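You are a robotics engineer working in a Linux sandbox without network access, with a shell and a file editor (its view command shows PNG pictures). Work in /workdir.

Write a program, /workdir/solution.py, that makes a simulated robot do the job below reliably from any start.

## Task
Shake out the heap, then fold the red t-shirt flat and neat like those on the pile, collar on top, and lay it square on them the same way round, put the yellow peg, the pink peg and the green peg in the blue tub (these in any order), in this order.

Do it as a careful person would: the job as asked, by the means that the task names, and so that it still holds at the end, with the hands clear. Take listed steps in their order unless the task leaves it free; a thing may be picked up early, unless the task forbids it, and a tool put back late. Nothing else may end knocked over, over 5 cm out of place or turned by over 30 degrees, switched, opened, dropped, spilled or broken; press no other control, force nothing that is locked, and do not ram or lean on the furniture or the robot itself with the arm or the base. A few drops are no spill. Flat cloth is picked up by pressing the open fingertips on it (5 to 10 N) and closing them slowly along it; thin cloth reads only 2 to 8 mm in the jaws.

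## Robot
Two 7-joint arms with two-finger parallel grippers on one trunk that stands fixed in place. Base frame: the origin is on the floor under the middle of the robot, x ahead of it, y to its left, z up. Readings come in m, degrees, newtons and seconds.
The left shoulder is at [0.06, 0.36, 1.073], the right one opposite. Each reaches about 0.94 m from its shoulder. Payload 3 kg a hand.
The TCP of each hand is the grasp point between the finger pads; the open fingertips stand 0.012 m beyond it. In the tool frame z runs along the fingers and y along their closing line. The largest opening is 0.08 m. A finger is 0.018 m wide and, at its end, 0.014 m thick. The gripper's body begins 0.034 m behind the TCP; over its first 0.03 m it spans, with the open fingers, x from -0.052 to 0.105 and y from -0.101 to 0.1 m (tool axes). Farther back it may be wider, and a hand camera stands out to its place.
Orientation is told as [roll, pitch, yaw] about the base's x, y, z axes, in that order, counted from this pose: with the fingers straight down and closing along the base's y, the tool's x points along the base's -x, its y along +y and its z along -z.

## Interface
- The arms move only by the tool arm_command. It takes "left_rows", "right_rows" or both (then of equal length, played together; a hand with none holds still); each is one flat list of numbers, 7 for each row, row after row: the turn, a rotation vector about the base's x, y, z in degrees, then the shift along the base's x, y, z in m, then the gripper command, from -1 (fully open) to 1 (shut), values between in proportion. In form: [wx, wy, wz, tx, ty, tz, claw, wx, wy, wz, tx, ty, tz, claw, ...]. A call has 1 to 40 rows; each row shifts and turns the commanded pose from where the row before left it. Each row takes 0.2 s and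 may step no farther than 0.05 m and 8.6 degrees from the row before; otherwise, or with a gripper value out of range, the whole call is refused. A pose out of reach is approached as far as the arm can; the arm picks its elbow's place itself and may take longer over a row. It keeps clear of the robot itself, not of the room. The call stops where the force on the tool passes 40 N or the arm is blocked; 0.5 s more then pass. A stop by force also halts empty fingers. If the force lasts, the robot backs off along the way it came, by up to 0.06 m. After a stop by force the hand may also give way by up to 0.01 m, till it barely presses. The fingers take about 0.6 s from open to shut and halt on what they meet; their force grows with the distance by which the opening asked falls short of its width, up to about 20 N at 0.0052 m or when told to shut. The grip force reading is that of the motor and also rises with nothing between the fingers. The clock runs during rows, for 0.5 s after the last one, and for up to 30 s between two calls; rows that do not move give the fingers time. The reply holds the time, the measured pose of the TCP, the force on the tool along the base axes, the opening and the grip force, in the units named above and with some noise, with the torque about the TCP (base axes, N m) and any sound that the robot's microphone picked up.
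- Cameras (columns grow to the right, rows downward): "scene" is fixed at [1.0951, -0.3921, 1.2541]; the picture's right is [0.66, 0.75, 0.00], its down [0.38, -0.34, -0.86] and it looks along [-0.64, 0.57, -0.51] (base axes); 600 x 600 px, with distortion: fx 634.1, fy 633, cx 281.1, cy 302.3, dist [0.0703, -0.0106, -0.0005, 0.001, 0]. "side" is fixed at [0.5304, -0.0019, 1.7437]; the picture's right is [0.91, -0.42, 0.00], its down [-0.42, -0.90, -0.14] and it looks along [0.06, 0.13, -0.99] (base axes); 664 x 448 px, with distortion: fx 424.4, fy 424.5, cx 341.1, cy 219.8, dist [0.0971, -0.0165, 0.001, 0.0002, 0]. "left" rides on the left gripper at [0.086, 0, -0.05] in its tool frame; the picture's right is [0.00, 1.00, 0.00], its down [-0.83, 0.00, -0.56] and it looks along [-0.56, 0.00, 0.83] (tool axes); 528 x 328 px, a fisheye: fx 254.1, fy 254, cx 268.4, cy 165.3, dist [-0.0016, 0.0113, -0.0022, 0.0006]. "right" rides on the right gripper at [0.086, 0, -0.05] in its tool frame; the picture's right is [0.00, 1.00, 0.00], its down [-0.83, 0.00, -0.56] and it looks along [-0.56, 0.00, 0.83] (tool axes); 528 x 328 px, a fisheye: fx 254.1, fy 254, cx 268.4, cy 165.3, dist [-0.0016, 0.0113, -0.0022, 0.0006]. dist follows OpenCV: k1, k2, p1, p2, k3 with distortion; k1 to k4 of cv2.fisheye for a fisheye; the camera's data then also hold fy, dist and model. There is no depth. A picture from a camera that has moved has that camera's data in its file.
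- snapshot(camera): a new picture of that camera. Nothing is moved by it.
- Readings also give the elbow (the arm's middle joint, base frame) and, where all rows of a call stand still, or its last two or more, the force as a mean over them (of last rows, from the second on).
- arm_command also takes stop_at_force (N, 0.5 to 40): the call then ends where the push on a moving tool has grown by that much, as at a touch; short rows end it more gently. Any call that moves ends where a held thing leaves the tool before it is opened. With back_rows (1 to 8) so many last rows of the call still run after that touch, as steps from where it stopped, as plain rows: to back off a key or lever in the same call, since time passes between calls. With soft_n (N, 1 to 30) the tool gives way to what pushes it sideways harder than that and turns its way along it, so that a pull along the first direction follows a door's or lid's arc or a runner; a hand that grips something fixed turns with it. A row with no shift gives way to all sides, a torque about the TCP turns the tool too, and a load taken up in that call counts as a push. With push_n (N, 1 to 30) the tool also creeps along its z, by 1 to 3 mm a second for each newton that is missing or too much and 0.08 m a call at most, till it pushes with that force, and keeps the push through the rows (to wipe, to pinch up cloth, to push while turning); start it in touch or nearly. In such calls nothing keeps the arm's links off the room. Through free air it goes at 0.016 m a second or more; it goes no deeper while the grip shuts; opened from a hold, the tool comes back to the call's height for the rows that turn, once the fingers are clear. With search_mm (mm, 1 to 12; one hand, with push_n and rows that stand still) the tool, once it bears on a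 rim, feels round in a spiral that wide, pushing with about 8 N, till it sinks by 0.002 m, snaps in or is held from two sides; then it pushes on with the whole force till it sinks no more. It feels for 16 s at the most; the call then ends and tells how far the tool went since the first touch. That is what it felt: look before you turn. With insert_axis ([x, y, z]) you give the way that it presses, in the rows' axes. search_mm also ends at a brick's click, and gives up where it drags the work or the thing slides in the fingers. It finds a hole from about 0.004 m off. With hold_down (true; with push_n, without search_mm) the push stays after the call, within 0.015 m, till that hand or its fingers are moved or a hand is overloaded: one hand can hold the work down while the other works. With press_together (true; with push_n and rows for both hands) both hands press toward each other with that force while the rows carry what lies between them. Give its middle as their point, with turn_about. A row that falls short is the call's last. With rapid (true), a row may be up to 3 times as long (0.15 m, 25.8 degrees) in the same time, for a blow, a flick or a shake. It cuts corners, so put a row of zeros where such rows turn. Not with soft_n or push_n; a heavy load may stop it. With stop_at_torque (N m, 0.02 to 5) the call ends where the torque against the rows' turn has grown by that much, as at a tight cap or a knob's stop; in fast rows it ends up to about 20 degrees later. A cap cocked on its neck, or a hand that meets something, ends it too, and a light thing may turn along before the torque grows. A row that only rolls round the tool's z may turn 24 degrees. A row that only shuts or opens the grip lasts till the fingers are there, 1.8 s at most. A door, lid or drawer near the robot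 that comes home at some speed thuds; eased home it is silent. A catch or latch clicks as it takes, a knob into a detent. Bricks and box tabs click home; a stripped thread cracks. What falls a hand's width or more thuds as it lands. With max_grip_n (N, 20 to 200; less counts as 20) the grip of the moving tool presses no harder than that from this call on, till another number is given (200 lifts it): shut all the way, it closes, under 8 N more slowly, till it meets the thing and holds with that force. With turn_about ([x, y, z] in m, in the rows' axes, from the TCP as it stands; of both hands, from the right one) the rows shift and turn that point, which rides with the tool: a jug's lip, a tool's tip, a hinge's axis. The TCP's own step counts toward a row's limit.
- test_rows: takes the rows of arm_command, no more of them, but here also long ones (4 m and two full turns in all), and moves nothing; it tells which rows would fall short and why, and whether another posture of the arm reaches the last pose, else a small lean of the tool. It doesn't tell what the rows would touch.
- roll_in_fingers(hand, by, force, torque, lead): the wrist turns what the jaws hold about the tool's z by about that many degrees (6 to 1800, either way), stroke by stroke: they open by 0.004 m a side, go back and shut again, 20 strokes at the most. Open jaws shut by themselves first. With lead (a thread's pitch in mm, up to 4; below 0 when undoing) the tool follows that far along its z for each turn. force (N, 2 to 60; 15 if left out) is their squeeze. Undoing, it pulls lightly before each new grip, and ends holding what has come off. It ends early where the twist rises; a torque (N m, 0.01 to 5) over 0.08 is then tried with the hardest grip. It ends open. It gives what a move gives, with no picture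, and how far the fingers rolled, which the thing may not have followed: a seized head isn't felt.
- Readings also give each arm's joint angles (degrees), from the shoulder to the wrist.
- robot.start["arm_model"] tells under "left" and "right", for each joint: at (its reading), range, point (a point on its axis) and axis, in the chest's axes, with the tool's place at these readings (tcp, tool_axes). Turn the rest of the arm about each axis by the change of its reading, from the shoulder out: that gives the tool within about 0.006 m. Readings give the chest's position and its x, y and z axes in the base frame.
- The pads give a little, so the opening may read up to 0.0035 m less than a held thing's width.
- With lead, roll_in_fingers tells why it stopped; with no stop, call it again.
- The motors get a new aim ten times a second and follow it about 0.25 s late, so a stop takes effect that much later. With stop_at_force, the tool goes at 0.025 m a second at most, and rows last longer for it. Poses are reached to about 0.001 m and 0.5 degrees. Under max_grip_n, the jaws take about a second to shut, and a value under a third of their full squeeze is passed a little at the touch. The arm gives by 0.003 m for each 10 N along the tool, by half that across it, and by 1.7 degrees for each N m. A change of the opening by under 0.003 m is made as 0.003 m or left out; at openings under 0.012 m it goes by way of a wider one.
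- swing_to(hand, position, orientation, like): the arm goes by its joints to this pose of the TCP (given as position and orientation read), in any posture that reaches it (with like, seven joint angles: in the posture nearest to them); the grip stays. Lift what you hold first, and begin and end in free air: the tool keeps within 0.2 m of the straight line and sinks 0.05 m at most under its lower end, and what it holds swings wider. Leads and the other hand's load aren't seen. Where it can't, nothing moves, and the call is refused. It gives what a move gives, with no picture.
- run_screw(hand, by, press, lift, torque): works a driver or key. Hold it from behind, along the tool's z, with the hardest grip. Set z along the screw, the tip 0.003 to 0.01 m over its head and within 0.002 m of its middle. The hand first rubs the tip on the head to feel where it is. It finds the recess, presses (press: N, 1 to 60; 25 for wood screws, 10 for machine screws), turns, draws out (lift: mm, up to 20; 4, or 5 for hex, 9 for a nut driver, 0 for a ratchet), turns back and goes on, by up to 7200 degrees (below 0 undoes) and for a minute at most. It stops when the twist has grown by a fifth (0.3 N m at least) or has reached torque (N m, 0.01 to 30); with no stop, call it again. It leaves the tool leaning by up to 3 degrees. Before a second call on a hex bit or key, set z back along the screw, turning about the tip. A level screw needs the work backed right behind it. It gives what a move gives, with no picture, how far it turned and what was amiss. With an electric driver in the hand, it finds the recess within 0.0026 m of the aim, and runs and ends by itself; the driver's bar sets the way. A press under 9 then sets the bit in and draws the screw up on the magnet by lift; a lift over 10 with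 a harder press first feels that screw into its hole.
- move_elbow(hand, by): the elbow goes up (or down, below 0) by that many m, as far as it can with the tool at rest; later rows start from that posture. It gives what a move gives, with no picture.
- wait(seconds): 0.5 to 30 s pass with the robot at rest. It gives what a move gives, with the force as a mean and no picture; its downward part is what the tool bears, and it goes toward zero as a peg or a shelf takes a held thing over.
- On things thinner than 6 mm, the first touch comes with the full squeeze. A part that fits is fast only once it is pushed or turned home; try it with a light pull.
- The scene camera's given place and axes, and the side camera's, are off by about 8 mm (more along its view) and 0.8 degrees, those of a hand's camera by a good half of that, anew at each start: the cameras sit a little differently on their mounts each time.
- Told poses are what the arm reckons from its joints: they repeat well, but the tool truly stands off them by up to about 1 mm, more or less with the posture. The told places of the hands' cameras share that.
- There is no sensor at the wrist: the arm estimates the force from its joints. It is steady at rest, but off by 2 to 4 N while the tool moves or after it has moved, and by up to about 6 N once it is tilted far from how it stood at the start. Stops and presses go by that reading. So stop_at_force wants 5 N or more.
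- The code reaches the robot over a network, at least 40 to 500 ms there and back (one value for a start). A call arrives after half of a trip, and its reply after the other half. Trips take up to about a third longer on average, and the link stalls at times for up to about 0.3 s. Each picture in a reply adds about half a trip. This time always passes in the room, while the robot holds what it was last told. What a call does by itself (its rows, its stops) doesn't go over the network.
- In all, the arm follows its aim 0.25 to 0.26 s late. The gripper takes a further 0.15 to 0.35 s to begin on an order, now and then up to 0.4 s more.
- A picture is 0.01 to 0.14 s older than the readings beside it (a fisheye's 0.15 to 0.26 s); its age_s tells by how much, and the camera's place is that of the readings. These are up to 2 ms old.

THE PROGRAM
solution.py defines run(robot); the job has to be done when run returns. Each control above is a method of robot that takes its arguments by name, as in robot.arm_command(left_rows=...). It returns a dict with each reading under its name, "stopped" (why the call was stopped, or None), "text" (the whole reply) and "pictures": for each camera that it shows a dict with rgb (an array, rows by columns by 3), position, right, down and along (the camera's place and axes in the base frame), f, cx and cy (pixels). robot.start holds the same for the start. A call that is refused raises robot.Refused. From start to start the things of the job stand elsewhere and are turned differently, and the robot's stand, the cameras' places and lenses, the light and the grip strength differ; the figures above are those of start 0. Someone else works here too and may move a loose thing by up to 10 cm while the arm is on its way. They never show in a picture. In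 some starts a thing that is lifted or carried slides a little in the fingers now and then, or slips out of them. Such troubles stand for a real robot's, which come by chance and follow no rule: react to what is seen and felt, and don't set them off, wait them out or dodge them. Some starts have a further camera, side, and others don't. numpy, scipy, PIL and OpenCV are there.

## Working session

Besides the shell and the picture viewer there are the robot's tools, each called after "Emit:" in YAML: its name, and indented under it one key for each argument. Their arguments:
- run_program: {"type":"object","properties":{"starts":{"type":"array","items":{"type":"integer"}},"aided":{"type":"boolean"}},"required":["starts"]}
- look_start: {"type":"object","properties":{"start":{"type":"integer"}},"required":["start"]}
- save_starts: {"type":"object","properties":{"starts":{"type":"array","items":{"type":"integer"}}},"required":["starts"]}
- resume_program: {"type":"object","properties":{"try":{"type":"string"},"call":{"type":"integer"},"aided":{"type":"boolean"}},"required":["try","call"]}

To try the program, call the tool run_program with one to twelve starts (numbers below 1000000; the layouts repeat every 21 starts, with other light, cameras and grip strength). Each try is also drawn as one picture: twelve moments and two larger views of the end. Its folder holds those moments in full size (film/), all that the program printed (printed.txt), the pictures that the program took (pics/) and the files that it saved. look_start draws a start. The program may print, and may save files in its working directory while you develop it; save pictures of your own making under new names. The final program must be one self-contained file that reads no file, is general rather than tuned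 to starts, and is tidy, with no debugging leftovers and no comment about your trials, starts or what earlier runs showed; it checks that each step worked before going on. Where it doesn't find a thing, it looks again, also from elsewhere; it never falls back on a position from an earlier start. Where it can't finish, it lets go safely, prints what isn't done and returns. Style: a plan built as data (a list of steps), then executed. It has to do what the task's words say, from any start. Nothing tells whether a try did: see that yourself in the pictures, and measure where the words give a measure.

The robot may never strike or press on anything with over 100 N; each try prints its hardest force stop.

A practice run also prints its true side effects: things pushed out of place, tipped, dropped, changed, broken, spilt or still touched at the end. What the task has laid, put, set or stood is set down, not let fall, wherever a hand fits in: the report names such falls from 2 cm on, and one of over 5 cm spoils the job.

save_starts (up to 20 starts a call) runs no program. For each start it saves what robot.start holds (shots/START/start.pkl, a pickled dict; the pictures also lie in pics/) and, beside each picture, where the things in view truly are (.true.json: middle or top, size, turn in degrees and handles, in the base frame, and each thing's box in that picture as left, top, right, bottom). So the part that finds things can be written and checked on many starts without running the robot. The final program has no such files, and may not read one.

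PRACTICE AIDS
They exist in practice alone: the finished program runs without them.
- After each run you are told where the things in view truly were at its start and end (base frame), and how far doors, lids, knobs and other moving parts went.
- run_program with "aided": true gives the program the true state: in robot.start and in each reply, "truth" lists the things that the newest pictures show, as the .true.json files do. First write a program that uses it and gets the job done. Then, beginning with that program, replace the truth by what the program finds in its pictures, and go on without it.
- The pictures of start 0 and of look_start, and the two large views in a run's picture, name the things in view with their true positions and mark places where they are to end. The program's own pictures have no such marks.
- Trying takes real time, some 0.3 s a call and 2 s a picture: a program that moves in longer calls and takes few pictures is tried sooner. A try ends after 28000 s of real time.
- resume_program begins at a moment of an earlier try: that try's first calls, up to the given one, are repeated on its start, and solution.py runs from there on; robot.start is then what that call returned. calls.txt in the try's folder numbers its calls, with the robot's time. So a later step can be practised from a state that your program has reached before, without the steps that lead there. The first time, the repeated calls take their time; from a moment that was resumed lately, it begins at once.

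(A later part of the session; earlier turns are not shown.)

Emit:
run_program:
  starts: [63,78,60,61,62,64,65,67,68,71,72]

```text
start 63: the program ran to its end; ended at 54 s after 34 calls; force stops 0; side effects: none; picture: runs/049_start63/film.png
truly, at the start (base frame, m): small red t-shirt middle [0.77, -0.113, 0.775], its own corners (two of the hem, then the upper outer ends) [[0.763, -0.157, 0.741], [0.743, -0.107, 0.742], [0.76, 0.003, 0.741], [0.828, -0.153, 0.741]], the middle of its top edge [0.771, -0.083, 0.796], 18% lying open; yellow peg middle [0.555, 0.381, 0.749], turned -144.0 degrees; peg tub top [0.643, 0.187, 0.744], turned -58.0 degrees; pink peg middle [0.641, 0.384, 0.749], turned -94.0 degrees; green peg middle [0.702, 0.365, 0.749], turned -90.0 degrees; blue tub middle [0.643, 0.187, 0.765], turned -58.0 degrees
truly, at the end (base frame, m): small red t-shirt middle [0.77, -0.113, 0.775], its own corners (two of the hem, then the upper outer ends) [[0.763, -0.157, 0.741], [0.743, -0.107, 0.742], [0.76, 0.003, 0.741], [0.828, -0.153, 0.741]], the middle of its top edge [0.771, -0.083, 0.796], 18% lying open; yellow peg middle [0.555, 0.381, 0.749], turned -144.0 degrees; peg tub top [0.643, 0.187, 0.744], turned -58.0 degrees; pink peg middle [0.641, 0.384, 0.749], turned -94.0 degrees; green peg middle [0.702, 0.365, 0.749], turned -90.0 degrees; blue tub middle [0.643, 0.187, 0.765], turned -58.0 degrees; washing basket middle [0.791, -0.487, 0.785], turned -5.0 degrees
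Done.

start 78: the program ran to its end; ended at 45 s after 35 calls; force stops 0; side effects: none; picture: runs/049_start78/film.png
truly, at the start (base frame, m): small red t-shirt middle [0.773, 0.059, 0.772], its own corners (two of the hem, then the upper outer ends) [[0.694, 0.054, 0.741], [0.766, 0.063, 0.741], [0.822, -0.039, 0.741], [0.718, 0.136, 0.741]], the middle of its top edge [0.857, 0.037, 0.745], 21% lying open; yellow peg middle [0.55, 0.538, 0.749], turned -135.0 degrees; peg tub top [0.621, 0.331, 0.744], turned -85.0 degrees; pink peg middle [0.632, 0.492, 0.749], turned -108.0 degrees; green peg middle [0.686, 0.522, 0.749], turned -86.0 degrees; blue tub middle [0.621, 0.331, 0.765], turned -85.0 degrees; washing basket middle [0.789, -0.318, 0.785], turned 15.0 degrees
truly, at the end (base frame, m): small red t-shirt middle [0.773, 0.059, 0.772], its own corners (two of the hem, then the upper outer ends) [[0.694, 0.054, 0.741], [0.766, 0.063, 0.741], [0.822, -0.039, 0.741], [0.718, 0.136, 0.741]], the middle of its top edge [0.857, 0.037, 0.745], 21% lying open; yellow peg middle [0.55, 0.538, 0.749], turned -135.0 degrees; peg tub top [0.621, 0.331, 0.744], turned -85.0 degrees; pink peg middle [0.632, 0.492, 0.749], turned -108.0 degrees; green peg middle [0.686, 0.522, 0.749], turned -86.0 degrees; blue tub middle [0.621, 0.331, 0.765], turned -85.0 degrees; washing basket middle [0.789, -0.318, 0.785], turned 15.0 degrees
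Done.

start 60: the program ran to its end; ended at 41 s after 34 calls; force stops 0; side effects: none; picture: runs/049_start60/film.png
truly, at the start (base frame, m): small red t-shirt middle [0.77, -0.113, 0.775], its own corners (two of the hem, then the upper outer ends) [[0.763, -0.157, 0.741], [0.743, -0.107, 0.742], [0.76, 0.003, 0.741], [0.828, -0.153, 0.741]], the middle of its top edge [0.771, -0.083, 0.796], 18% lying open; yellow peg middle [0.552, 0.373, 0.749], turned 74.0 degrees; peg tub top [0.616, 0.188, 0.744], turned -75.0 degrees; pink peg middle [0.614, 0.4, 0.749], turned -77.0 degrees; green peg middle [0.682, 0.353, 0.749], turned -86.0 degrees; blue tub middle [0.616, 0.188, 0.765], turned -75.0 degrees
truly, at the end (base frame, m): small red t-shirt middle [0.77, -0.113, 0.775], its own corners (two of the hem, then the upper outer ends) [[0.763, -0.157, 0.741], [0.743, -0.107, 0.742], [0.76, 0.003, 0.741], [0.828, -0.153, 0.741]], the middle of its top edge [0.771, -0.083, 0.796], 18% lying open; yellow peg middle [0.552, 0.373, 0.749], turned 74.0 degrees; peg tub top [0.616, 0.188, 0.744], turned -75.0 degrees; pink peg middle [0.614, 0.4, 0.749], turned -77.0 degrees; green peg middle [0.682, 0.353, 0.749], turned -86.0 degrees; blue tub middle [0.616, 0.188, 0.765], turned -75.0 degrees; washing basket middle [0.733, -0.472, 0.785], turned -3.0 degrees
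Done.

start 61: the program ran to its end; ended at 48 s after 35 calls; force stops 0; side effects: none; picture: runs/049_start61/film.png
truly, at the start (base frame, m): small red t-shirt middle [0.767, -0.01, 0.772], its own corners (two of the hem, then the upper outer ends) [[0.846, -0.005, 0.741], [0.774, -0.014, 0.741], [0.718, 0.089, 0.741], [0.822, -0.086, 0.741]], the middle of its top edge [0.683, 0.013, 0.745], 20% lying open; yellow peg middle [0.58, 0.504, 0.749], turned -101.0 degrees; peg tub top [0.645, 0.342, 0.744], turned -96.0 degrees; pink peg middle [0.63, 0.505, 0.749], turned -95.0 degrees; green peg middle [0.687, 0.482, 0.749], turned -74.0 degrees; blue tub middle [0.645, 0.342, 0.765], turned -96.0 degrees
truly, at the end (base frame, m): small red t-shirt middle [0.767, -0.01, 0.772], its own corners (two of the hem, then the upper outer ends) [[0.846, -0.005, 0.741], [0.774, -0.014, 0.741], [0.718, 0.089, 0.741], [0.822, -0.086, 0.741]], the middle of its top edge [0.683, 0.013, 0.745], 20% lying open; yellow peg middle [0.58, 0.504, 0.749], turned -101.0 degrees; peg tub top [0.645, 0.342, 0.744], turned -96.0 degrees; pink peg middle [0.63, 0.505, 0.749], turned -95.0 degrees; green peg middle [0.687, 0.482, 0.749], turned -74.0 degrees; blue tub middle [0.645, 0.342, 0.765], turned -96.0 degrees; washing basket middle [0.797, -0.401, 0.785], turned 8.0 degrees
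Done.

start 62: the program ran to its end; ended at 43 s after 34 calls; force stops 0; side effects: none; picture: runs/049_start62/film.png
truly, at the start (base frame, m): small red t-shirt middle [0.77, -0.087, 0.775], its own corners (two of the hem, then the upper outer ends) [[0.777, -0.044, 0.741], [0.797, -0.094, 0.742], [0.779, -0.203, 0.741], [0.712, -0.048, 0.741]], the middle of its top edge [0.769, -0.117, 0.797], 18% lying open; yellow peg middle [0.552, 0.438, 0.749], turned -94.0 degrees; peg tub top [0.609, 0.218, 0.744], turned -97.0 degrees; pink peg middle [0.636, 0.446, 0.749], turned 86.0 degrees; green peg middle [0.697, 0.41, 0.749], turned -88.0 degrees; blue tub middle [0.609, 0.218, 0.765], turned -97.0 degrees
truly, at the end (base frame, m): small red t-shirt middle [0.77, -0.087, 0.775], its own corners (two of the hem, then the upper outer ends) [[0.777, -0.044, 0.741], [0.797, -0.094, 0.742], [0.779, -0.203, 0.741], [0.712, -0.048, 0.741]], the middle of its top edge [0.769, -0.117, 0.797], 18% lying open; yellow peg middle [0.552, 0.438, 0.749], turned -94.0 degrees; peg tub top [0.609, 0.218, 0.744], turned -97.0 degrees; pink peg middle [0.636, 0.446, 0.749], turned 86.0 degrees; green peg middle [0.697, 0.41, 0.749], turned -88.0 degrees; blue tub middle [0.609, 0.218, 0.765], turned -97.0 degrees; washing basket middle [0.761, -0.491, 0.785], turned -1.0 degrees
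Done.

start 64: the program ran to its end; ended at 49 s after 34 calls; force stops 0; side effects: none; picture: runs/049_start64/film.png
truly, at the start (base frame, m): small red t-shirt middle [0.773, -0.041, 0.772], its own corners (two of the hem, then the upper outer ends) [[0.694, -0.045, 0.741], [0.766, -0.036, 0.741], [0.822, -0.139, 0.741], [0.718, 0.036, 0.741]], the middle of its top edge [0.857, -0.063, 0.745], 21% lying open; yellow peg middle [0.574, 0.437, 0.749], turned -91.0 degrees; peg tub top [0.632, 0.26, 0.744], turned -89.0 degrees; pink peg middle [0.634, 0.416, 0.749], turned -93.0 degrees; green peg middle [0.701, 0.436, 0.749], turned -104.0 degrees; blue tub middle [0.632, 0.26, 0.765], turned -89.0 degrees; folded green t-shirt middle [0.849, 0.23, 0.771], turned -86.0 degrees; folded blue t-shirt middle [0.853, 0.234, 0.75], turned -87.0 degrees
truly, at the end (base frame, m): small red t-shirt middle [0.773, -0.041, 0.772], its own corners (two of the hem, then the upper outer ends) [[0.694, -0.045, 0.741], [0.766, -0.036, 0.741], [0.822, -0.139, 0.741], [0.718, 0.036, 0.741]], the middle of its top edge [0.857, -0.063, 0.745], 21% lying open; yellow peg middle [0.574, 0.437, 0.749], turned -91.0 degrees; peg tub top [0.632, 0.26, 0.744], turned -89.0 degrees; pink peg middle [0.634, 0.416, 0.749], turned -93.0 degrees; green peg middle [0.701, 0.436, 0.749], turned -104.0 degrees; blue tub middle [0.632, 0.26, 0.765], turned -89.0 degrees; washing basket middle [0.779, -0.447, 0.785], turned -5.0 degrees
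Done.

start 65: the program ran to its end; ended at 50 s after 34 calls; force stops 0; side effects: none; picture: runs/049_start65/film.png
truly, at the start (base frame, m): small red t-shirt middle [0.767, -0.109, 0.772], its own corners (two of the hem, then the upper outer ends) [[0.846, -0.105, 0.741], [0.774, -0.114, 0.741], [0.718, -0.011, 0.741], [0.822, -0.186, 0.741]], the middle of its top edge [0.683, -0.087, 0.745], 20% lying open; yellow peg middle [0.584, 0.412, 0.749], turned -92.0 degrees; peg tub top [0.608, 0.218, 0.744], turned -97.0 degrees; pink peg middle [0.635, 0.358, 0.749], turned -83.0 degrees; green peg middle [0.687, 0.375, 0.749], turned -92.0 degrees; blue tub middle [0.608, 0.218, 0.765], turned -97.0 degrees
truly, at the end (base frame, m): small red t-shirt middle [0.767, -0.109, 0.772], its own corners (two of the hem, then the upper outer ends) [[0.846, -0.105, 0.741], [0.774, -0.114, 0.741], [0.718, -0.011, 0.741], [0.822, -0.186, 0.741]], the middle of its top edge [0.683, -0.087, 0.745], 20% lying open; yellow peg middle [0.584, 0.412, 0.749], turned -92.0 degrees; peg tub top [0.608, 0.218, 0.744], turned -97.0 degrees; pink peg middle [0.635, 0.358, 0.749], turned -83.0 degrees; green peg middle [0.687, 0.375, 0.749], turned -92.0 degrees; blue tub middle [0.608, 0.218, 0.765], turned -97.0 degrees; washing basket middle [0.721, -0.519, 0.785], turned -4.0 degrees
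Done.

start 67: the program ran to its end; ended at 52 s after 35 calls; force stops 0; side effects: none; picture: runs/049_start67/film.png
truly, at the start (base frame, m): small red t-shirt middle [0.773, -0.041, 0.772], its own corners (two of the hem, then the upper outer ends) [[0.694, -0.045, 0.741], [0.766, -0.036, 0.741], [0.822, -0.139, 0.741], [0.718, 0.036, 0.741]], the middle of its top edge [0.857, -0.063, 0.745], 21% lying open; yellow peg middle [0.564, 0.46, 0.749], turned -70.0 degrees; peg tub top [0.619, 0.277, 0.744], turned -76.0 degrees; pink peg middle [0.629, 0.464, 0.749], turned -107.0 degrees; green peg middle [0.702, 0.442, 0.749], turned -91.0 degrees; blue tub middle [0.619, 0.277, 0.765], turned -76.0 degrees
truly, at the end (base frame, m): small red t-shirt middle [0.773, -0.041, 0.772], its own corners (two of the hem, then the upper outer ends) [[0.694, -0.045, 0.741], [0.766, -0.036, 0.741], [0.822, -0.139, 0.741], [0.718, 0.036, 0.741]], the middle of its top edge [0.857, -0.063, 0.745], 21% lying open; yellow peg middle [0.564, 0.46, 0.749], turned -70.0 degrees; peg tub top [0.619, 0.277, 0.744], turned -76.0 degrees; pink peg middle [0.629, 0.464, 0.749], turned -107.0 degrees; green peg middle [0.702, 0.442, 0.749], turned -91.0 degrees; blue tub middle [0.619, 0.277, 0.765], turned -76.0 degrees; washing basket middle [0.804, -0.444, 0.785], turned 0.0 degrees
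Done.

start 68: the program ran to its end; ended at 56 s after 34 calls; force stops 0; side effects: none; picture: runs/049_start68/film.png
truly, at the start (base frame, m): small red t-shirt middle [0.767, -0.01, 0.772], its own corners (two of the hem, then the upper outer ends) [[0.846, -0.005, 0.741], [0.774, -0.014, 0.741], [0.718, 0.089, 0.741], [0.822, -0.086, 0.741]], the middle of its top edge [0.683, 0.013, 0.745], 20% lying open; yellow peg middle [0.571, 0.5, 0.749], turned -91.0 degrees; peg tub top [0.624, 0.275, 0.744], turned -72.0 degrees; pink peg middle [0.629, 0.446, 0.749], turned -101.0 degrees; green peg middle [0.688, 0.472, 0.749], turned -105.0 degrees; blue tub middle [0.624, 0.275, 0.765], turned -72.0 degrees
truly, at the end (base frame, m): small red t-shirt middle [0.767, -0.01, 0.772], its own corners (two of the hem, then the upper outer ends) [[0.846, -0.005, 0.741], [0.774, -0.014, 0.741], [0.718, 0.089, 0.741], [0.822, -0.086, 0.741]], the middle of its top edge [0.683, 0.013, 0.745], 20% lying open; yellow peg middle [0.571, 0.5, 0.749], turned -91.0 degrees; peg tub top [0.624, 0.275, 0.744], turned -72.0 degrees; pink peg middle [0.629, 0.446, 0.749], turned -101.0 degrees; green peg middle [0.688, 0.472, 0.749], turned -105.0 degrees; blue tub middle [0.624, 0.275, 0.765], turned -72.0 degrees; washing basket middle [0.791, -0.361, 0.785], turned 8.0 degrees
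Done.

start 71: the program ran to its end; ended at 56 s after 35 calls; force stops 0; side effects: none; picture: runs/049_start71/film.png
truly, at the start (base frame, m): small red t-shirt middle [0.77, -0.013, 0.775], its own corners (two of the hem, then the upper outer ends) [[0.763, -0.057, 0.741], [0.743, -0.007, 0.742], [0.761, 0.102, 0.741], [0.828, -0.053, 0.741]], the middle of its top edge [0.771, 0.016, 0.796], 18% lying open; yellow peg middle [0.57, 0.489, 0.749], turned -94.0 degrees; peg tub top [0.626, 0.324, 0.744], turned -85.0 degrees; pink peg middle [0.633, 0.49, 0.749], turned -107.0 degrees; green peg middle [0.709, 0.501, 0.749], turned -59.0 degrees; blue tub middle [0.626, 0.324, 0.765], turned -85.0 degrees
truly, at the end (base frame, m): small red t-shirt middle [0.77, -0.013, 0.775], its own corners (two of the hem, then the upper outer ends) [[0.763, -0.057, 0.741], [0.743, -0.007, 0.742], [0.761, 0.102, 0.741], [0.828, -0.053, 0.741]], the middle of its top edge [0.771, 0.016, 0.796], 18% lying open; yellow peg middle [0.57, 0.489, 0.749], turned -94.0 degrees; peg tub top [0.626, 0.324, 0.744], turned -85.0 degrees; pink peg middle [0.633, 0.49, 0.749], turned -107.0 degrees; green peg middle [0.709, 0.501, 0.749], turned -59.0 degrees; blue tub middle [0.626, 0.324, 0.765], turned -85.0 degrees; washing basket middle [0.727, -0.414, 0.785], turned 2.0 degrees
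Done.

start 72: the program ran to its end; ended at 3 s after 4 calls; force stops 0; side effects: none; picture: runs/049_start72/film.png
truly, at the start (base frame, m): small red t-shirt middle [0.536, -0.549, 0.772], its own corners (two of the hem, then the upper outer ends) [[0.595, -0.601, 0.741], [0.538, -0.557, 0.741], [0.57, -0.445, 0.741], [0.52, -0.642, 0.741]], the middle of its top edge [0.492, -0.474, 0.745], 20% lying open; yellow peg middle [0.719, -0.091, 0.749], turned -122.0 degrees; peg tub top [0.666, -0.24, 0.744], turned -145.0 degrees; pink peg middle [0.784, -0.109, 0.749], turned -138.0 degrees; green peg middle [0.786, -0.166, 0.749], turned -136.0 degrees; blue tub middle [0.666, -0.24, 0.765], turned -145.0 degrees
truly, at the end (base frame, m): small red t-shirt middle [0.536, -0.549, 0.772], its own corners (two of the hem, then the upper outer ends) [[0.595, -0.601, 0.741], [0.538, -0.557, 0.741], [0.57, -0.445, 0.741], [0.52, -0.642, 0.741]], the middle of its top edge [0.492, -0.474, 0.745], 20% lying open; yellow peg middle [0.719, -0.091, 0.749], turned -122.0 degrees; peg tub top [0.666, -0.24, 0.744], turned -145.0 degrees; pink peg middle [0.784, -0.109, 0.749], turned -138.0 degrees; green peg middle [0.786, -0.166, 0.749], turned -136.0 degrees
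Setback at 'find the table and the heap': the table stands too far from the left arm to fold with both hands
Not done: find the table and the heap
```

```bash
cd /workdir; grep -h -E "MOUNT|LANE" runs/049_start*/log.txt | cut -c1-200 | head -40; grep -n "MOST_SETBACKS" src/*.py; wc -l src/*.py; cat mk.sh
```

```text
MOUNT [ 3.006 -1.629  3.917  5.477  1.074  4.438] 216 0.27430816540985864
MOUNT [-0.495  2.971 -0.069 -4.881 -3.922  1.025] 216 0.2289050351857198
LANE [-0.352  0.116] 0.4680000000000004
MOUNT [  3.94   -1.572   4.69  -15.501  -5.469   1.534] 246 0.27856671260534616
MOUNT [2.152 1.292 8.75  6.212 2.395 7.6  ] 348 0.3500717835844298
LANE [-0.272  0.278] 0.5500000000000005
MOUNT [-0.55   0.679 10.271 -1.445 -5.486  0.447] 224 0.24756327901128417
MOUNT [ 0.995  0.726 -2.22  -0.886 -7.341  0.988] 256 0.25768917745757824
LANE [-0.376  0.148] 0.5240000000000005
MOUNT [ 1.982 -5.357 -3.695 -2.515  1.969 -5.391] 276 0.2357470377013594
MOUNT [ 1.073  5.462 -1.46   0.308 -0.922 -1.893] 242 0.23862928912801323
LANE [-0.368  0.088] 0.4560000000000004
MOUNT [ 2.065 -3.197  2.259  0.769  0.933  0.889] 348 0.19873126694502213
MOUNT [ 5.571  2.252  2.122 -4.262  8.212 -0.113] 172 0.3246641572715656
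LANE [-0.322  0.142] 0.4640000000000004
MOUNT [ 3.086  0.271  4.268 -5.541 -2.216  1.2  ] 250 0.17469697672383652
MOUNT [-1.293 -2.066 -5.357 -2.119 -0.075 -0.105] 312 0.27543991692567704
LANE [-0.396  0.14 ] 0.5360000000000005
MOUNT [-2.135  1.886 -6.713 -2.259  1.833  2.96 ] 286 0.25136139457799733
MOUNT [  2.23    1.104  -0.862  -1.666  -3.233 -11.592] 262 0.2934569653749136
LANE [-0.326  0.172] 0.49800000000000044
MOUNT [ 0.441 -1.518 -3.65   1.472 -2.176 -3.003] 242 0.1641780150572391
MOUNT [  1.402   2.312   2.885   0.074 -11.968   4.03 ] 356 0.31062626230107593
LANE [-0.238  0.202] 0.4400000000000004
MOUNT [ 0.783 -1.448 -5.508 -9.018  1.467 -5.564] 262 0.23271145189981474
MOUNT [ 0.71  -2.36  -6.76   1.802  0.294  5.352] 306 0.3341060816145731
LANE [-0.296  0.21 ] 0.5060000000000004
MOUNT [  1.198   0.471   6.079 -13.225   0.321   1.903] 268 0.19559948024808482
MOUNT [ 2.934  4.604 -6.979 -2.237  1.064 -9.808] 234 0.36125122531622894
LANE [-0.174  0.24 ] 0.41400000000000037
src/z_plan.py:21:MOST_SETBACKS = 8
src/z_plan.py:40:    while index < len(PLAN) and setbacks <= MOST_SETBACKS:
   83 src/a_head.py
  178 src/b_arms.py
  252 src/c_view.py
   96 src/d_pattern.py
  190 src/e_station.py
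  525 src/f_cloth.py
  268 src/g_pile.py
  153 src/h_pegs.py
   63 src/z_plan.py
 1808 total
#!/bin/bash
# mk.sh [extra dev files]  -> dev build;  mk.sh final -> tidy build
cd /workdir
if [ "$1" = final ]; then cat src/*.py | grep -v '#dev$' > solution.py; else cat src/*.py dev/devlog.py "$@" > solution.py; fi
python3 -m py_compile solution.py
```

```bash
cd /workdir; cat src/z_plan.py
```

```text
# ---------------------------------------------------------------------- plan

# needs tells from the last look whether the shirt is as the step wants it; that checks the step before.
Step = collections.namedtuple("Step", "name act needs", defaults=[None])

PLAN = [
    Step("find the table and the heap", survey),
    Step("shake out the heap", shake_out),
    Step("lay a shoulder of the shirt bare", bare_shoulder, needs=open_hem),
    Step("spread the shirt out", spread, needs=far_shoulder),
    Step("smooth it with its chest up", face_up, needs=near_side),
    Step("fold its sides under", fold_sides, needs=fold_line),
    Step("fold it in half", fold_in_half, needs=strip_shape),
    Step("bring the pile within reach", fetch_pile, needs=packet_on_table),
    Step("lay the shirt on the pile", stack, needs=is_packet),
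    Step("slide the pile back to its place", return_pile),
    *(Step(f"put the {colour} peg in the tub", functools.partial(put_peg, colour=colour)) for colour in PEGS),
]
MOST_SETBACKS = 8
MOST_GOES = 2                    # at a step that needs something, before the shirt is shaken out anew


def step_to_resume(station, index, goes):
    """After a setback: let go, look, and find the latest step up to this one that can be begun."""
    if station.lane is not None:
        free_hands(station)
    if PLAN[index].needs:
        station.look()
    while PLAN[index].needs and (goes[index] >= MOST_GOES or not PLAN[index].needs(station)):
        index -= 1
    return index


def run(robot):
    robot = Spy(robot)  #dev
    station, goes = Station(robot), collections.Counter()
    index, setbacks, troubled = 0, 0, False
    while index < len(PLAN) and setbacks <= MOST_SETBACKS:
        try:
            if troubled:
                index, troubled = step_to_resume(station, index, goes), False
            step = PLAN[index]
            note('STEP', step.name, robot.t)  #dev
            if step.needs is None:
                goes.clear()
            elif not step.needs(station):
                raise Trouble("the shirt does not lie as this step needs")
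            goes[index] += 1
            step.act(station)
            index += 1
        except (Trouble, robot.Refused) as trouble:
            print(f"Setback at '{PLAN[index].name}': {trouble}")
            note('SETBACK', PLAN[index].name, trouble)  #dev
            if isinstance(trouble, Hopeless):
                break
            setbacks, troubled = setbacks + 1, True
    with contextlib.suppress(Trouble, robot.Refused):
        if station.lane is not None:
            free_hands(station)
    print("Not done: " + "; ".join(step.name for step in PLAN[index:]) if index < len(PLAN) else "Done.")
    shot(station, 'end')  #dev
```

```bash
cd /workdir; for d in runs/047_start*; do echo "$d $(tail -n1 $d/calls.txt | cut -c1-60) | $(grep -c Setback $d/printed.txt) | $(tail -n1 $d/printed.txt | cut -c1-80)"; done; cat runs/047_start72/printed.txt | cut -c1-200; cat src/a_head.py src/b_arms.py
```

```text
runs/047_start63 431 1148.8 s snapshot | 4 | Not done: spread the shirt out; smooth it with its chest up; fold its sides unde
runs/047_start64 430 1072.4 s snapshot | 2 | Done.
runs/047_start65 201 450.3 s snapshot | 0 | Done.
runs/047_start66 259 600.0 s snapshot | 0 | Done.
runs/047_start67 282 714.9 s snapshot | 0 | Done.
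runs/047_start68 233 595.9 s snapshot | 0 | Done.
runs/047_start69 238 541.2 s snapshot | 0 | Done.
runs/047_start70 234 515.4 s snapshot | 0 | Done.
runs/047_start71 237 580.3 s snapshot | 0 | Done.
runs/047_start72 4 3.2 s snapshot | 1 | Not done: find the table and the heap; shake out the heap; lay a shoulder of the
runs/047_start73 345 795.4 s snapshot | 1 | Done.
runs/047_start78 452 1089.7 s snapshot | 4 | Not done: fold its sides under; fold it in half; bring the pile within reach; la
Setback at 'find the table and the heap': the table stands too far from the left arm to fold with both hands
Not done: find the table and the heap; shake out the heap; lay a shoulder of the shirt bare; spread the shirt out; smooth it with its chest up; fold its sides under; fold it in half; bring the pile wi
"""Shake out a t-shirt, fold it, lay it on the pile, and put three pegs in a tub.

All places are in the table's frame: the base frame turned about z, so that x
runs from the near edge into the table and y along that edge to the left.
A pose is [x, y, z, yaw, lean_x, lean_y] in m and degrees: yaw is the heading in
which the hand's camera faces, and the fingers lean from straight down towards
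(lean_x, lean_y).
"""
import collections
import contextlib
import functools
import itertools

import cv2
import numpy as np
from scipy import ndimage, optimize
from scipy.spatial.transform import Rotation

HANDS = ("left", "right")
OTHER = {"left": "right", "right": "left"}
SIDE = {"left": 1, "right": -1}
UP = np.array([0.0, 0.0, 1.0])
FINGERS_DOWN = np.diag([-1.0, 1.0, -1.0])
FULL_GAP = 0.08
TIP = 0.012                      # the fingertips stand this far beyond the TCP


class Trouble(Exception):
    """A step did not work out."""


class Hopeless(Trouble):
    """Trying again can't help."""


# ------------------------------------------------------------------ geometry

def heading(v):
    v = np.asarray(v)
    return np.degrees(np.arctan2(v[..., 1], v[..., 0]))


def towards(angle):
    return np.stack([np.cos(np.radians(angle)), np.sin(np.radians(angle))], axis=-1)


def dot(a, b):
    return (a * b).sum(axis=-1, keepdims=True)


def unit(v):
    v = np.asarray(v, float)
    return v / np.sqrt(np.maximum(dot(v, v), 1e-18))


def wrap(angle, about=0.0, period=360.0):
    return (angle - about + period / 2) % period - period / 2 + about


def turn(angle):
    c, s = towards(angle)
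    return np.array([[c, -s, 0.0], [s, c, 0.0], [0.0, 0.0, 1.0]])


def pose(xy, z, yaw, lean=(0.0, 0.0)):
    p = np.empty(np.shape(xy)[:-1] + (6,))
    p[..., :2], p[..., 2], p[..., 3], p[..., 4:] = xy, z, yaw, lean
    return p


def shifted(p, dx=0.0, dy=0.0, dz=0.0):
    return p + np.array([dx, dy, dz, 0.0, 0.0, 0.0])


def at_height(p, z):
    return shifted(p, dz=z - p[2])


def tool_axes(p):
    poses = np.reshape(p, (-1, 6))
    lean = Rotation.from_rotvec(poses[:, [5, 4, 3]] * (1, -1, 0), degrees=True)
    yaw = Rotation.from_rotvec(poses[:, [5, 4, 3]] * (0, 0, 1), degrees=True)
    return ((lean * yaw).as_matrix() @ FINGERS_DOWN).reshape(np.shape(p)[:-1] + (3, 3))

# ---------------------------------------------------------------------- arms

UPPER_ARM, FOREARM, WRIST_TO_TCP, WRIST_OFFSET = 0.3266, 0.3928, 0.207, 0.088
FOREARM_KINK = np.radians(12.1)
ARM_RADIUS, ARM_MARGIN = 0.065, 0.035
STIFFNESS = 1800                 # N/m, of a hand that presses on folded cloth
STRETCH = 0.708                  # shoulder to wrist, a little short of straight
YAW_RANGE = (-95.0, 185.0)       # of the right hand against its arm; the left is mirrored
# Balls (x, y, z, radius in tool axes) that cover the hand, and the corners of its underside.
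HAND_BALLS = np.array([[0, y, -0.07, 0.04] for y in (-0.07, 0, 0.07)]
                      + [[0.086, 0, -0.06, 0.03], [-0.035, 0, -0.06, 0.025], [0, 0, -0.01, 0.025]]
                      + [[0, 0, z, 0.06] for z in (-0.14, -0.2, -0.25)])
UNDERSIDE = np.array([[x, y, -0.034] for x in (-0.03, 0.03) for y in (-0.1, -0.05, 0.05, 0.1)]
                     + [[x, y, -0.034] for x in (-0.052, 0.068, 0.105) for y in (-0.025, 0.025)])


class Arms:
    """Both arms: what they can reach, and moves along lists of poses."""

    def __init__(self, robot):
        self.robot = robot
        self.last = robot.start
        self.frame = 0.0
        self.gap = {h: FULL_GAP if self.last[h + "_finger_gap"] > 0.02 else 0.0 for h in HANDS}

    # -- model

    def shoulder(self, hand):
        return turn(-self.frame) @ np.array([0.06, 0.36 * SIDE[hand], 1.073])

    def bearing(self, hand, xy):
        return heading(np.asarray(xy)[..., :2] - self.shoulder(hand)[:2])

    def limb(self, hand, p):
        """Elbow and wrist at these poses, with the elbow up, and the reach to spare."""
        shoulder, z = self.shoulder(hand), tool_axes(p)[..., 2]
        flange = p[..., :3] - WRIST_TO_TCP * z
        forearm = flange - shoulder
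        for _ in range(3):
            wrist = flange - WRIST_OFFSET * unit(forearm - z * dot(forearm, z))
            span = wrist - shoulder
            out, needed = unit(span * (1 - UP)), np.sqrt(dot(span, span))
            length = np.minimum(needed, UPPER_ARM + FOREARM - 1e-3)
            rise = np.arctan2(span[..., 2:], dot(span, out)) + np.arccos(np.clip(
                (UPPER_ARM ** 2 + length ** 2 - FOREARM ** 2) / (2 * UPPER_ARM * length), -1, 1))
            elbow = shoulder + UPPER_ARM * (out * np.cos(rise) + UP * np.sin(rise))
            slope = np.arctan2((wrist - elbow)[..., 2:], dot(wrist - elbow, out)) - FOREARM_KINK
            bent = out * np.cos(slope) + UP * np.sin(slope)
            forearm = np.where(dot(bent, z) > 0.95, forearm, bent)
        return elbow, wrist, STRETCH - needed[..., 0]

    def reaches(self, hand, p, spare=0.0):
        twist = -SIDE[hand] * (p[..., 3] - self.bearing(hand, p))
        return (twist > YAW_RANGE[0] - 0.1) & (twist < YAW_RANGE[1] + 0.1) & (self.limb(hand, p)[2] >= spare)

    def balls(self, hand, p):
        """Balls that cover the hand and, in the last six, the forearm."""
        elbow, wrist, _ = self.limb(hand, p)
        arm = [[*(wrist + (elbow - wrist) * t), ARM_RADIUS] for t in np.linspace(0, 1, 6)]
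        centres = p[:3] + HAND_BALLS[:, :3] @ tool_axes(p).T
        return np.vstack([np.column_stack([centres, HAND_BALLS[:, 3]]), arm])

    def room_between(self, poses):
        """How much nearer the arms could come before the robot holds them apart."""
        a, b = (self.balls(h, poses[h]) for h in HANDS)
        a[-6:, 3] += ARM_MARGIN
        b[-6:, 3] += ARM_MARGIN
        return (np.linalg.norm(a[:, None, :3] - b[:, :3], axis=2) - a[:, None, 3] - b[:, 3]).min()

    def leaning(self, hand, xy, z, yaw, least=0.0, besides=(0.0, 0.0), out=None):
        """The pose that reaches this place with the least lean outward (or to the heading out)."""
        leans = np.arange(least, 71.0, 2.5)[:, None] * towards(self.bearing(hand, xy) if out is None else out)
        poses = pose(np.broadcast_to(xy, leans.shape), z, yaw, leans + besides)
        spare = self.limb(hand, poses)[2]
        return poses[np.minimum(spare, 0.0).argmax()]

    def unwound(self, hand, xy, yaw):
        """The same heading, counted from the middle of the wrist's range."""
        return wrap(yaw, self.bearing(hand, xy) - SIDE[hand] * np.mean(YAW_RANGE))

    def yaw_within_range(self, hand, xy, yaw):
        bearing = self.bearing(hand, xy)
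        return bearing - SIDE[hand] * np.clip(-SIDE[hand] * (yaw - bearing), *YAW_RANGE)

    # -- readings

    def pose(self, hand):
        back = turn(-self.frame)
        xyz = back @ self.last[hand + "_position"]
        tilt = back @ Rotation.from_euler("xyz", self.last[hand + "_orientation"], degrees=True).as_matrix()
        z = -tilt[:, 2]
        lean = unit(z[:2]) * np.degrees(np.arccos(np.clip(-z[2], -1, 1)))
        upright = Rotation.from_rotvec([-lean[1], lean[0], 0.0], degrees=True).as_matrix() @ tilt
        return pose(xyz[:2], xyz[2], self.unwound(hand, xyz, heading(upright[:, 0])), lean)

    def opening(self, hand):
        return self.last[hand + "_finger_gap"]

    # -- moves

    def _send(self, rows, **options):
        self.last = self.robot.arm_command(
            **{h + "_rows": [float(x) for x in np.ravel(r)] for h, r in rows.items()}, **options)
        return self.last["stopped"]

    def move(self, ways, speed=0.22, gaps=None, rest=0, **options):
        """Move the hands together through their lists of poses (speed in m/s).

        gaps gives the openings to take on the way. Returns whether a touch that was
        asked for ended the move; any other stop, or falling short, is a Trouble.
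        """
        ways = {h: [self.pose(h), *np.atleast_2d(w)] for h, w in ways.items()}
        legs = len(next(iter(ways.values()))) - 1
        speeds = np.broadcast_to(speed, legs)
        most_turn = 24.0 if options.get("rapid") else 8.0
        paths = {h: [w[0]] for h, w in ways.items()}
        for i in range(legs):
            steps = [w[i + 1] - w[i] for w in ways.values()]
            count = max(1, *(int(np.ceil(max(np.linalg.norm(s[:3]) / (speeds[i] * 0.2),
                                             (abs(s[3]) + np.hypot(s[4], s[5])) / most_turn) - 1e-6))
                             for s in steps))
            for h, w in ways.items():
                paths[h] += [w[i] + (w[i + 1] - w[i]) * (k + 1) / count for k in range(count)]
        self.gap.update(gaps or {})
        rows, forth = {}, turn(self.frame)
        for h, path in paths.items():
            path += [path[-1]] * rest
            rows[h] = [[*forth @ Rotation.from_matrix(tool_axes(b) @ tool_axes(a).T).as_rotvec(degrees=True),
                        *forth @ (b[:3] - a[:3]), 1 - 2 * self.gap[h] / FULL_GAP]
                       for a, b in zip(path, path[1:])]
        for first in range(0, len(next(iter(rows.values()))), 40):
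            stopped = self._send({h: r[first:first + 40] for h, r in rows.items()}, **options)
            if stopped and "as much as was asked" in stopped:
                return True
            if stopped:
                raise Trouble(stopped)
        for h, w in ways.items():
            if "push_n" not in options and np.linalg.norm(self.pose(h)[:3] - w[-1][:3]) > 0.02:
                raise Trouble(f"the {h} hand fell short of {w[-1].round(3)} at {self.pose(h).round(3)}")
        if not options:
            self.raise_elbows(ways)
        return False

    def raise_elbows(self, hands):
        """Bring back an elbow that has swung out, once the arms have room."""
        poses = {h: self.pose(h) for h in HANDS}
        for h in hands:
            off = self.limb(h, poses[h])[0] - turn(-self.frame) @ self.last[h + "_elbow"]
            if np.linalg.norm(off) > 0.09 and off[2] > 0.015 and self.room_between(poses) > 0.06:
                note('ELBOW', h, off, self.last[h + '_joint angles'])  #dev
                self.last = self.robot.move_elbow(hand=h, by=float(off[2]))

    def feel(self, hand, p, speed=0.012):
        """Go gently towards a pose till something is touched; returns how much of the way is left."""
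        self.move({hand: p}, speed=speed, stop_at_force=6)
        return np.linalg.norm(self.pose(hand)[:3] - p[:3])

    def bear_down(self, hand, force):
        """Lower the hand on to what is just under it, till it presses with this force."""
        self.feel(hand, shifted(self.pose(hand), dz=-0.03))
        for _ in range(6):
            missing = force - self.last[hand + "_force"][2]
            if missing < 2:
                break
            self.move({hand: shifted(self.pose(hand), dz=-missing / STIFFNESS)}, speed=0.01, rest=2)

    def jaws(self, gaps, wait_rows=0, **options):
        """Set the openings with the hands at rest, after wait_rows rows as they are."""
        rows = {h: [[0] * 6 + [1 - 2 * g / FULL_GAP] for g in [self.gap[h]] * wait_rows + [gap]]
                for h, gap in gaps.items()}
        self.gap.update(gaps)
        return self._send(rows, **options)

    def shake(self, hands, strokes=3, depth=0.11):
        self.move({h: [shifted(self.pose(h), dz=dz) for dz in (-depth, 0.0) * strokes] for h in hands},
                  speed=0.7, rest=2, rapid=True)
```

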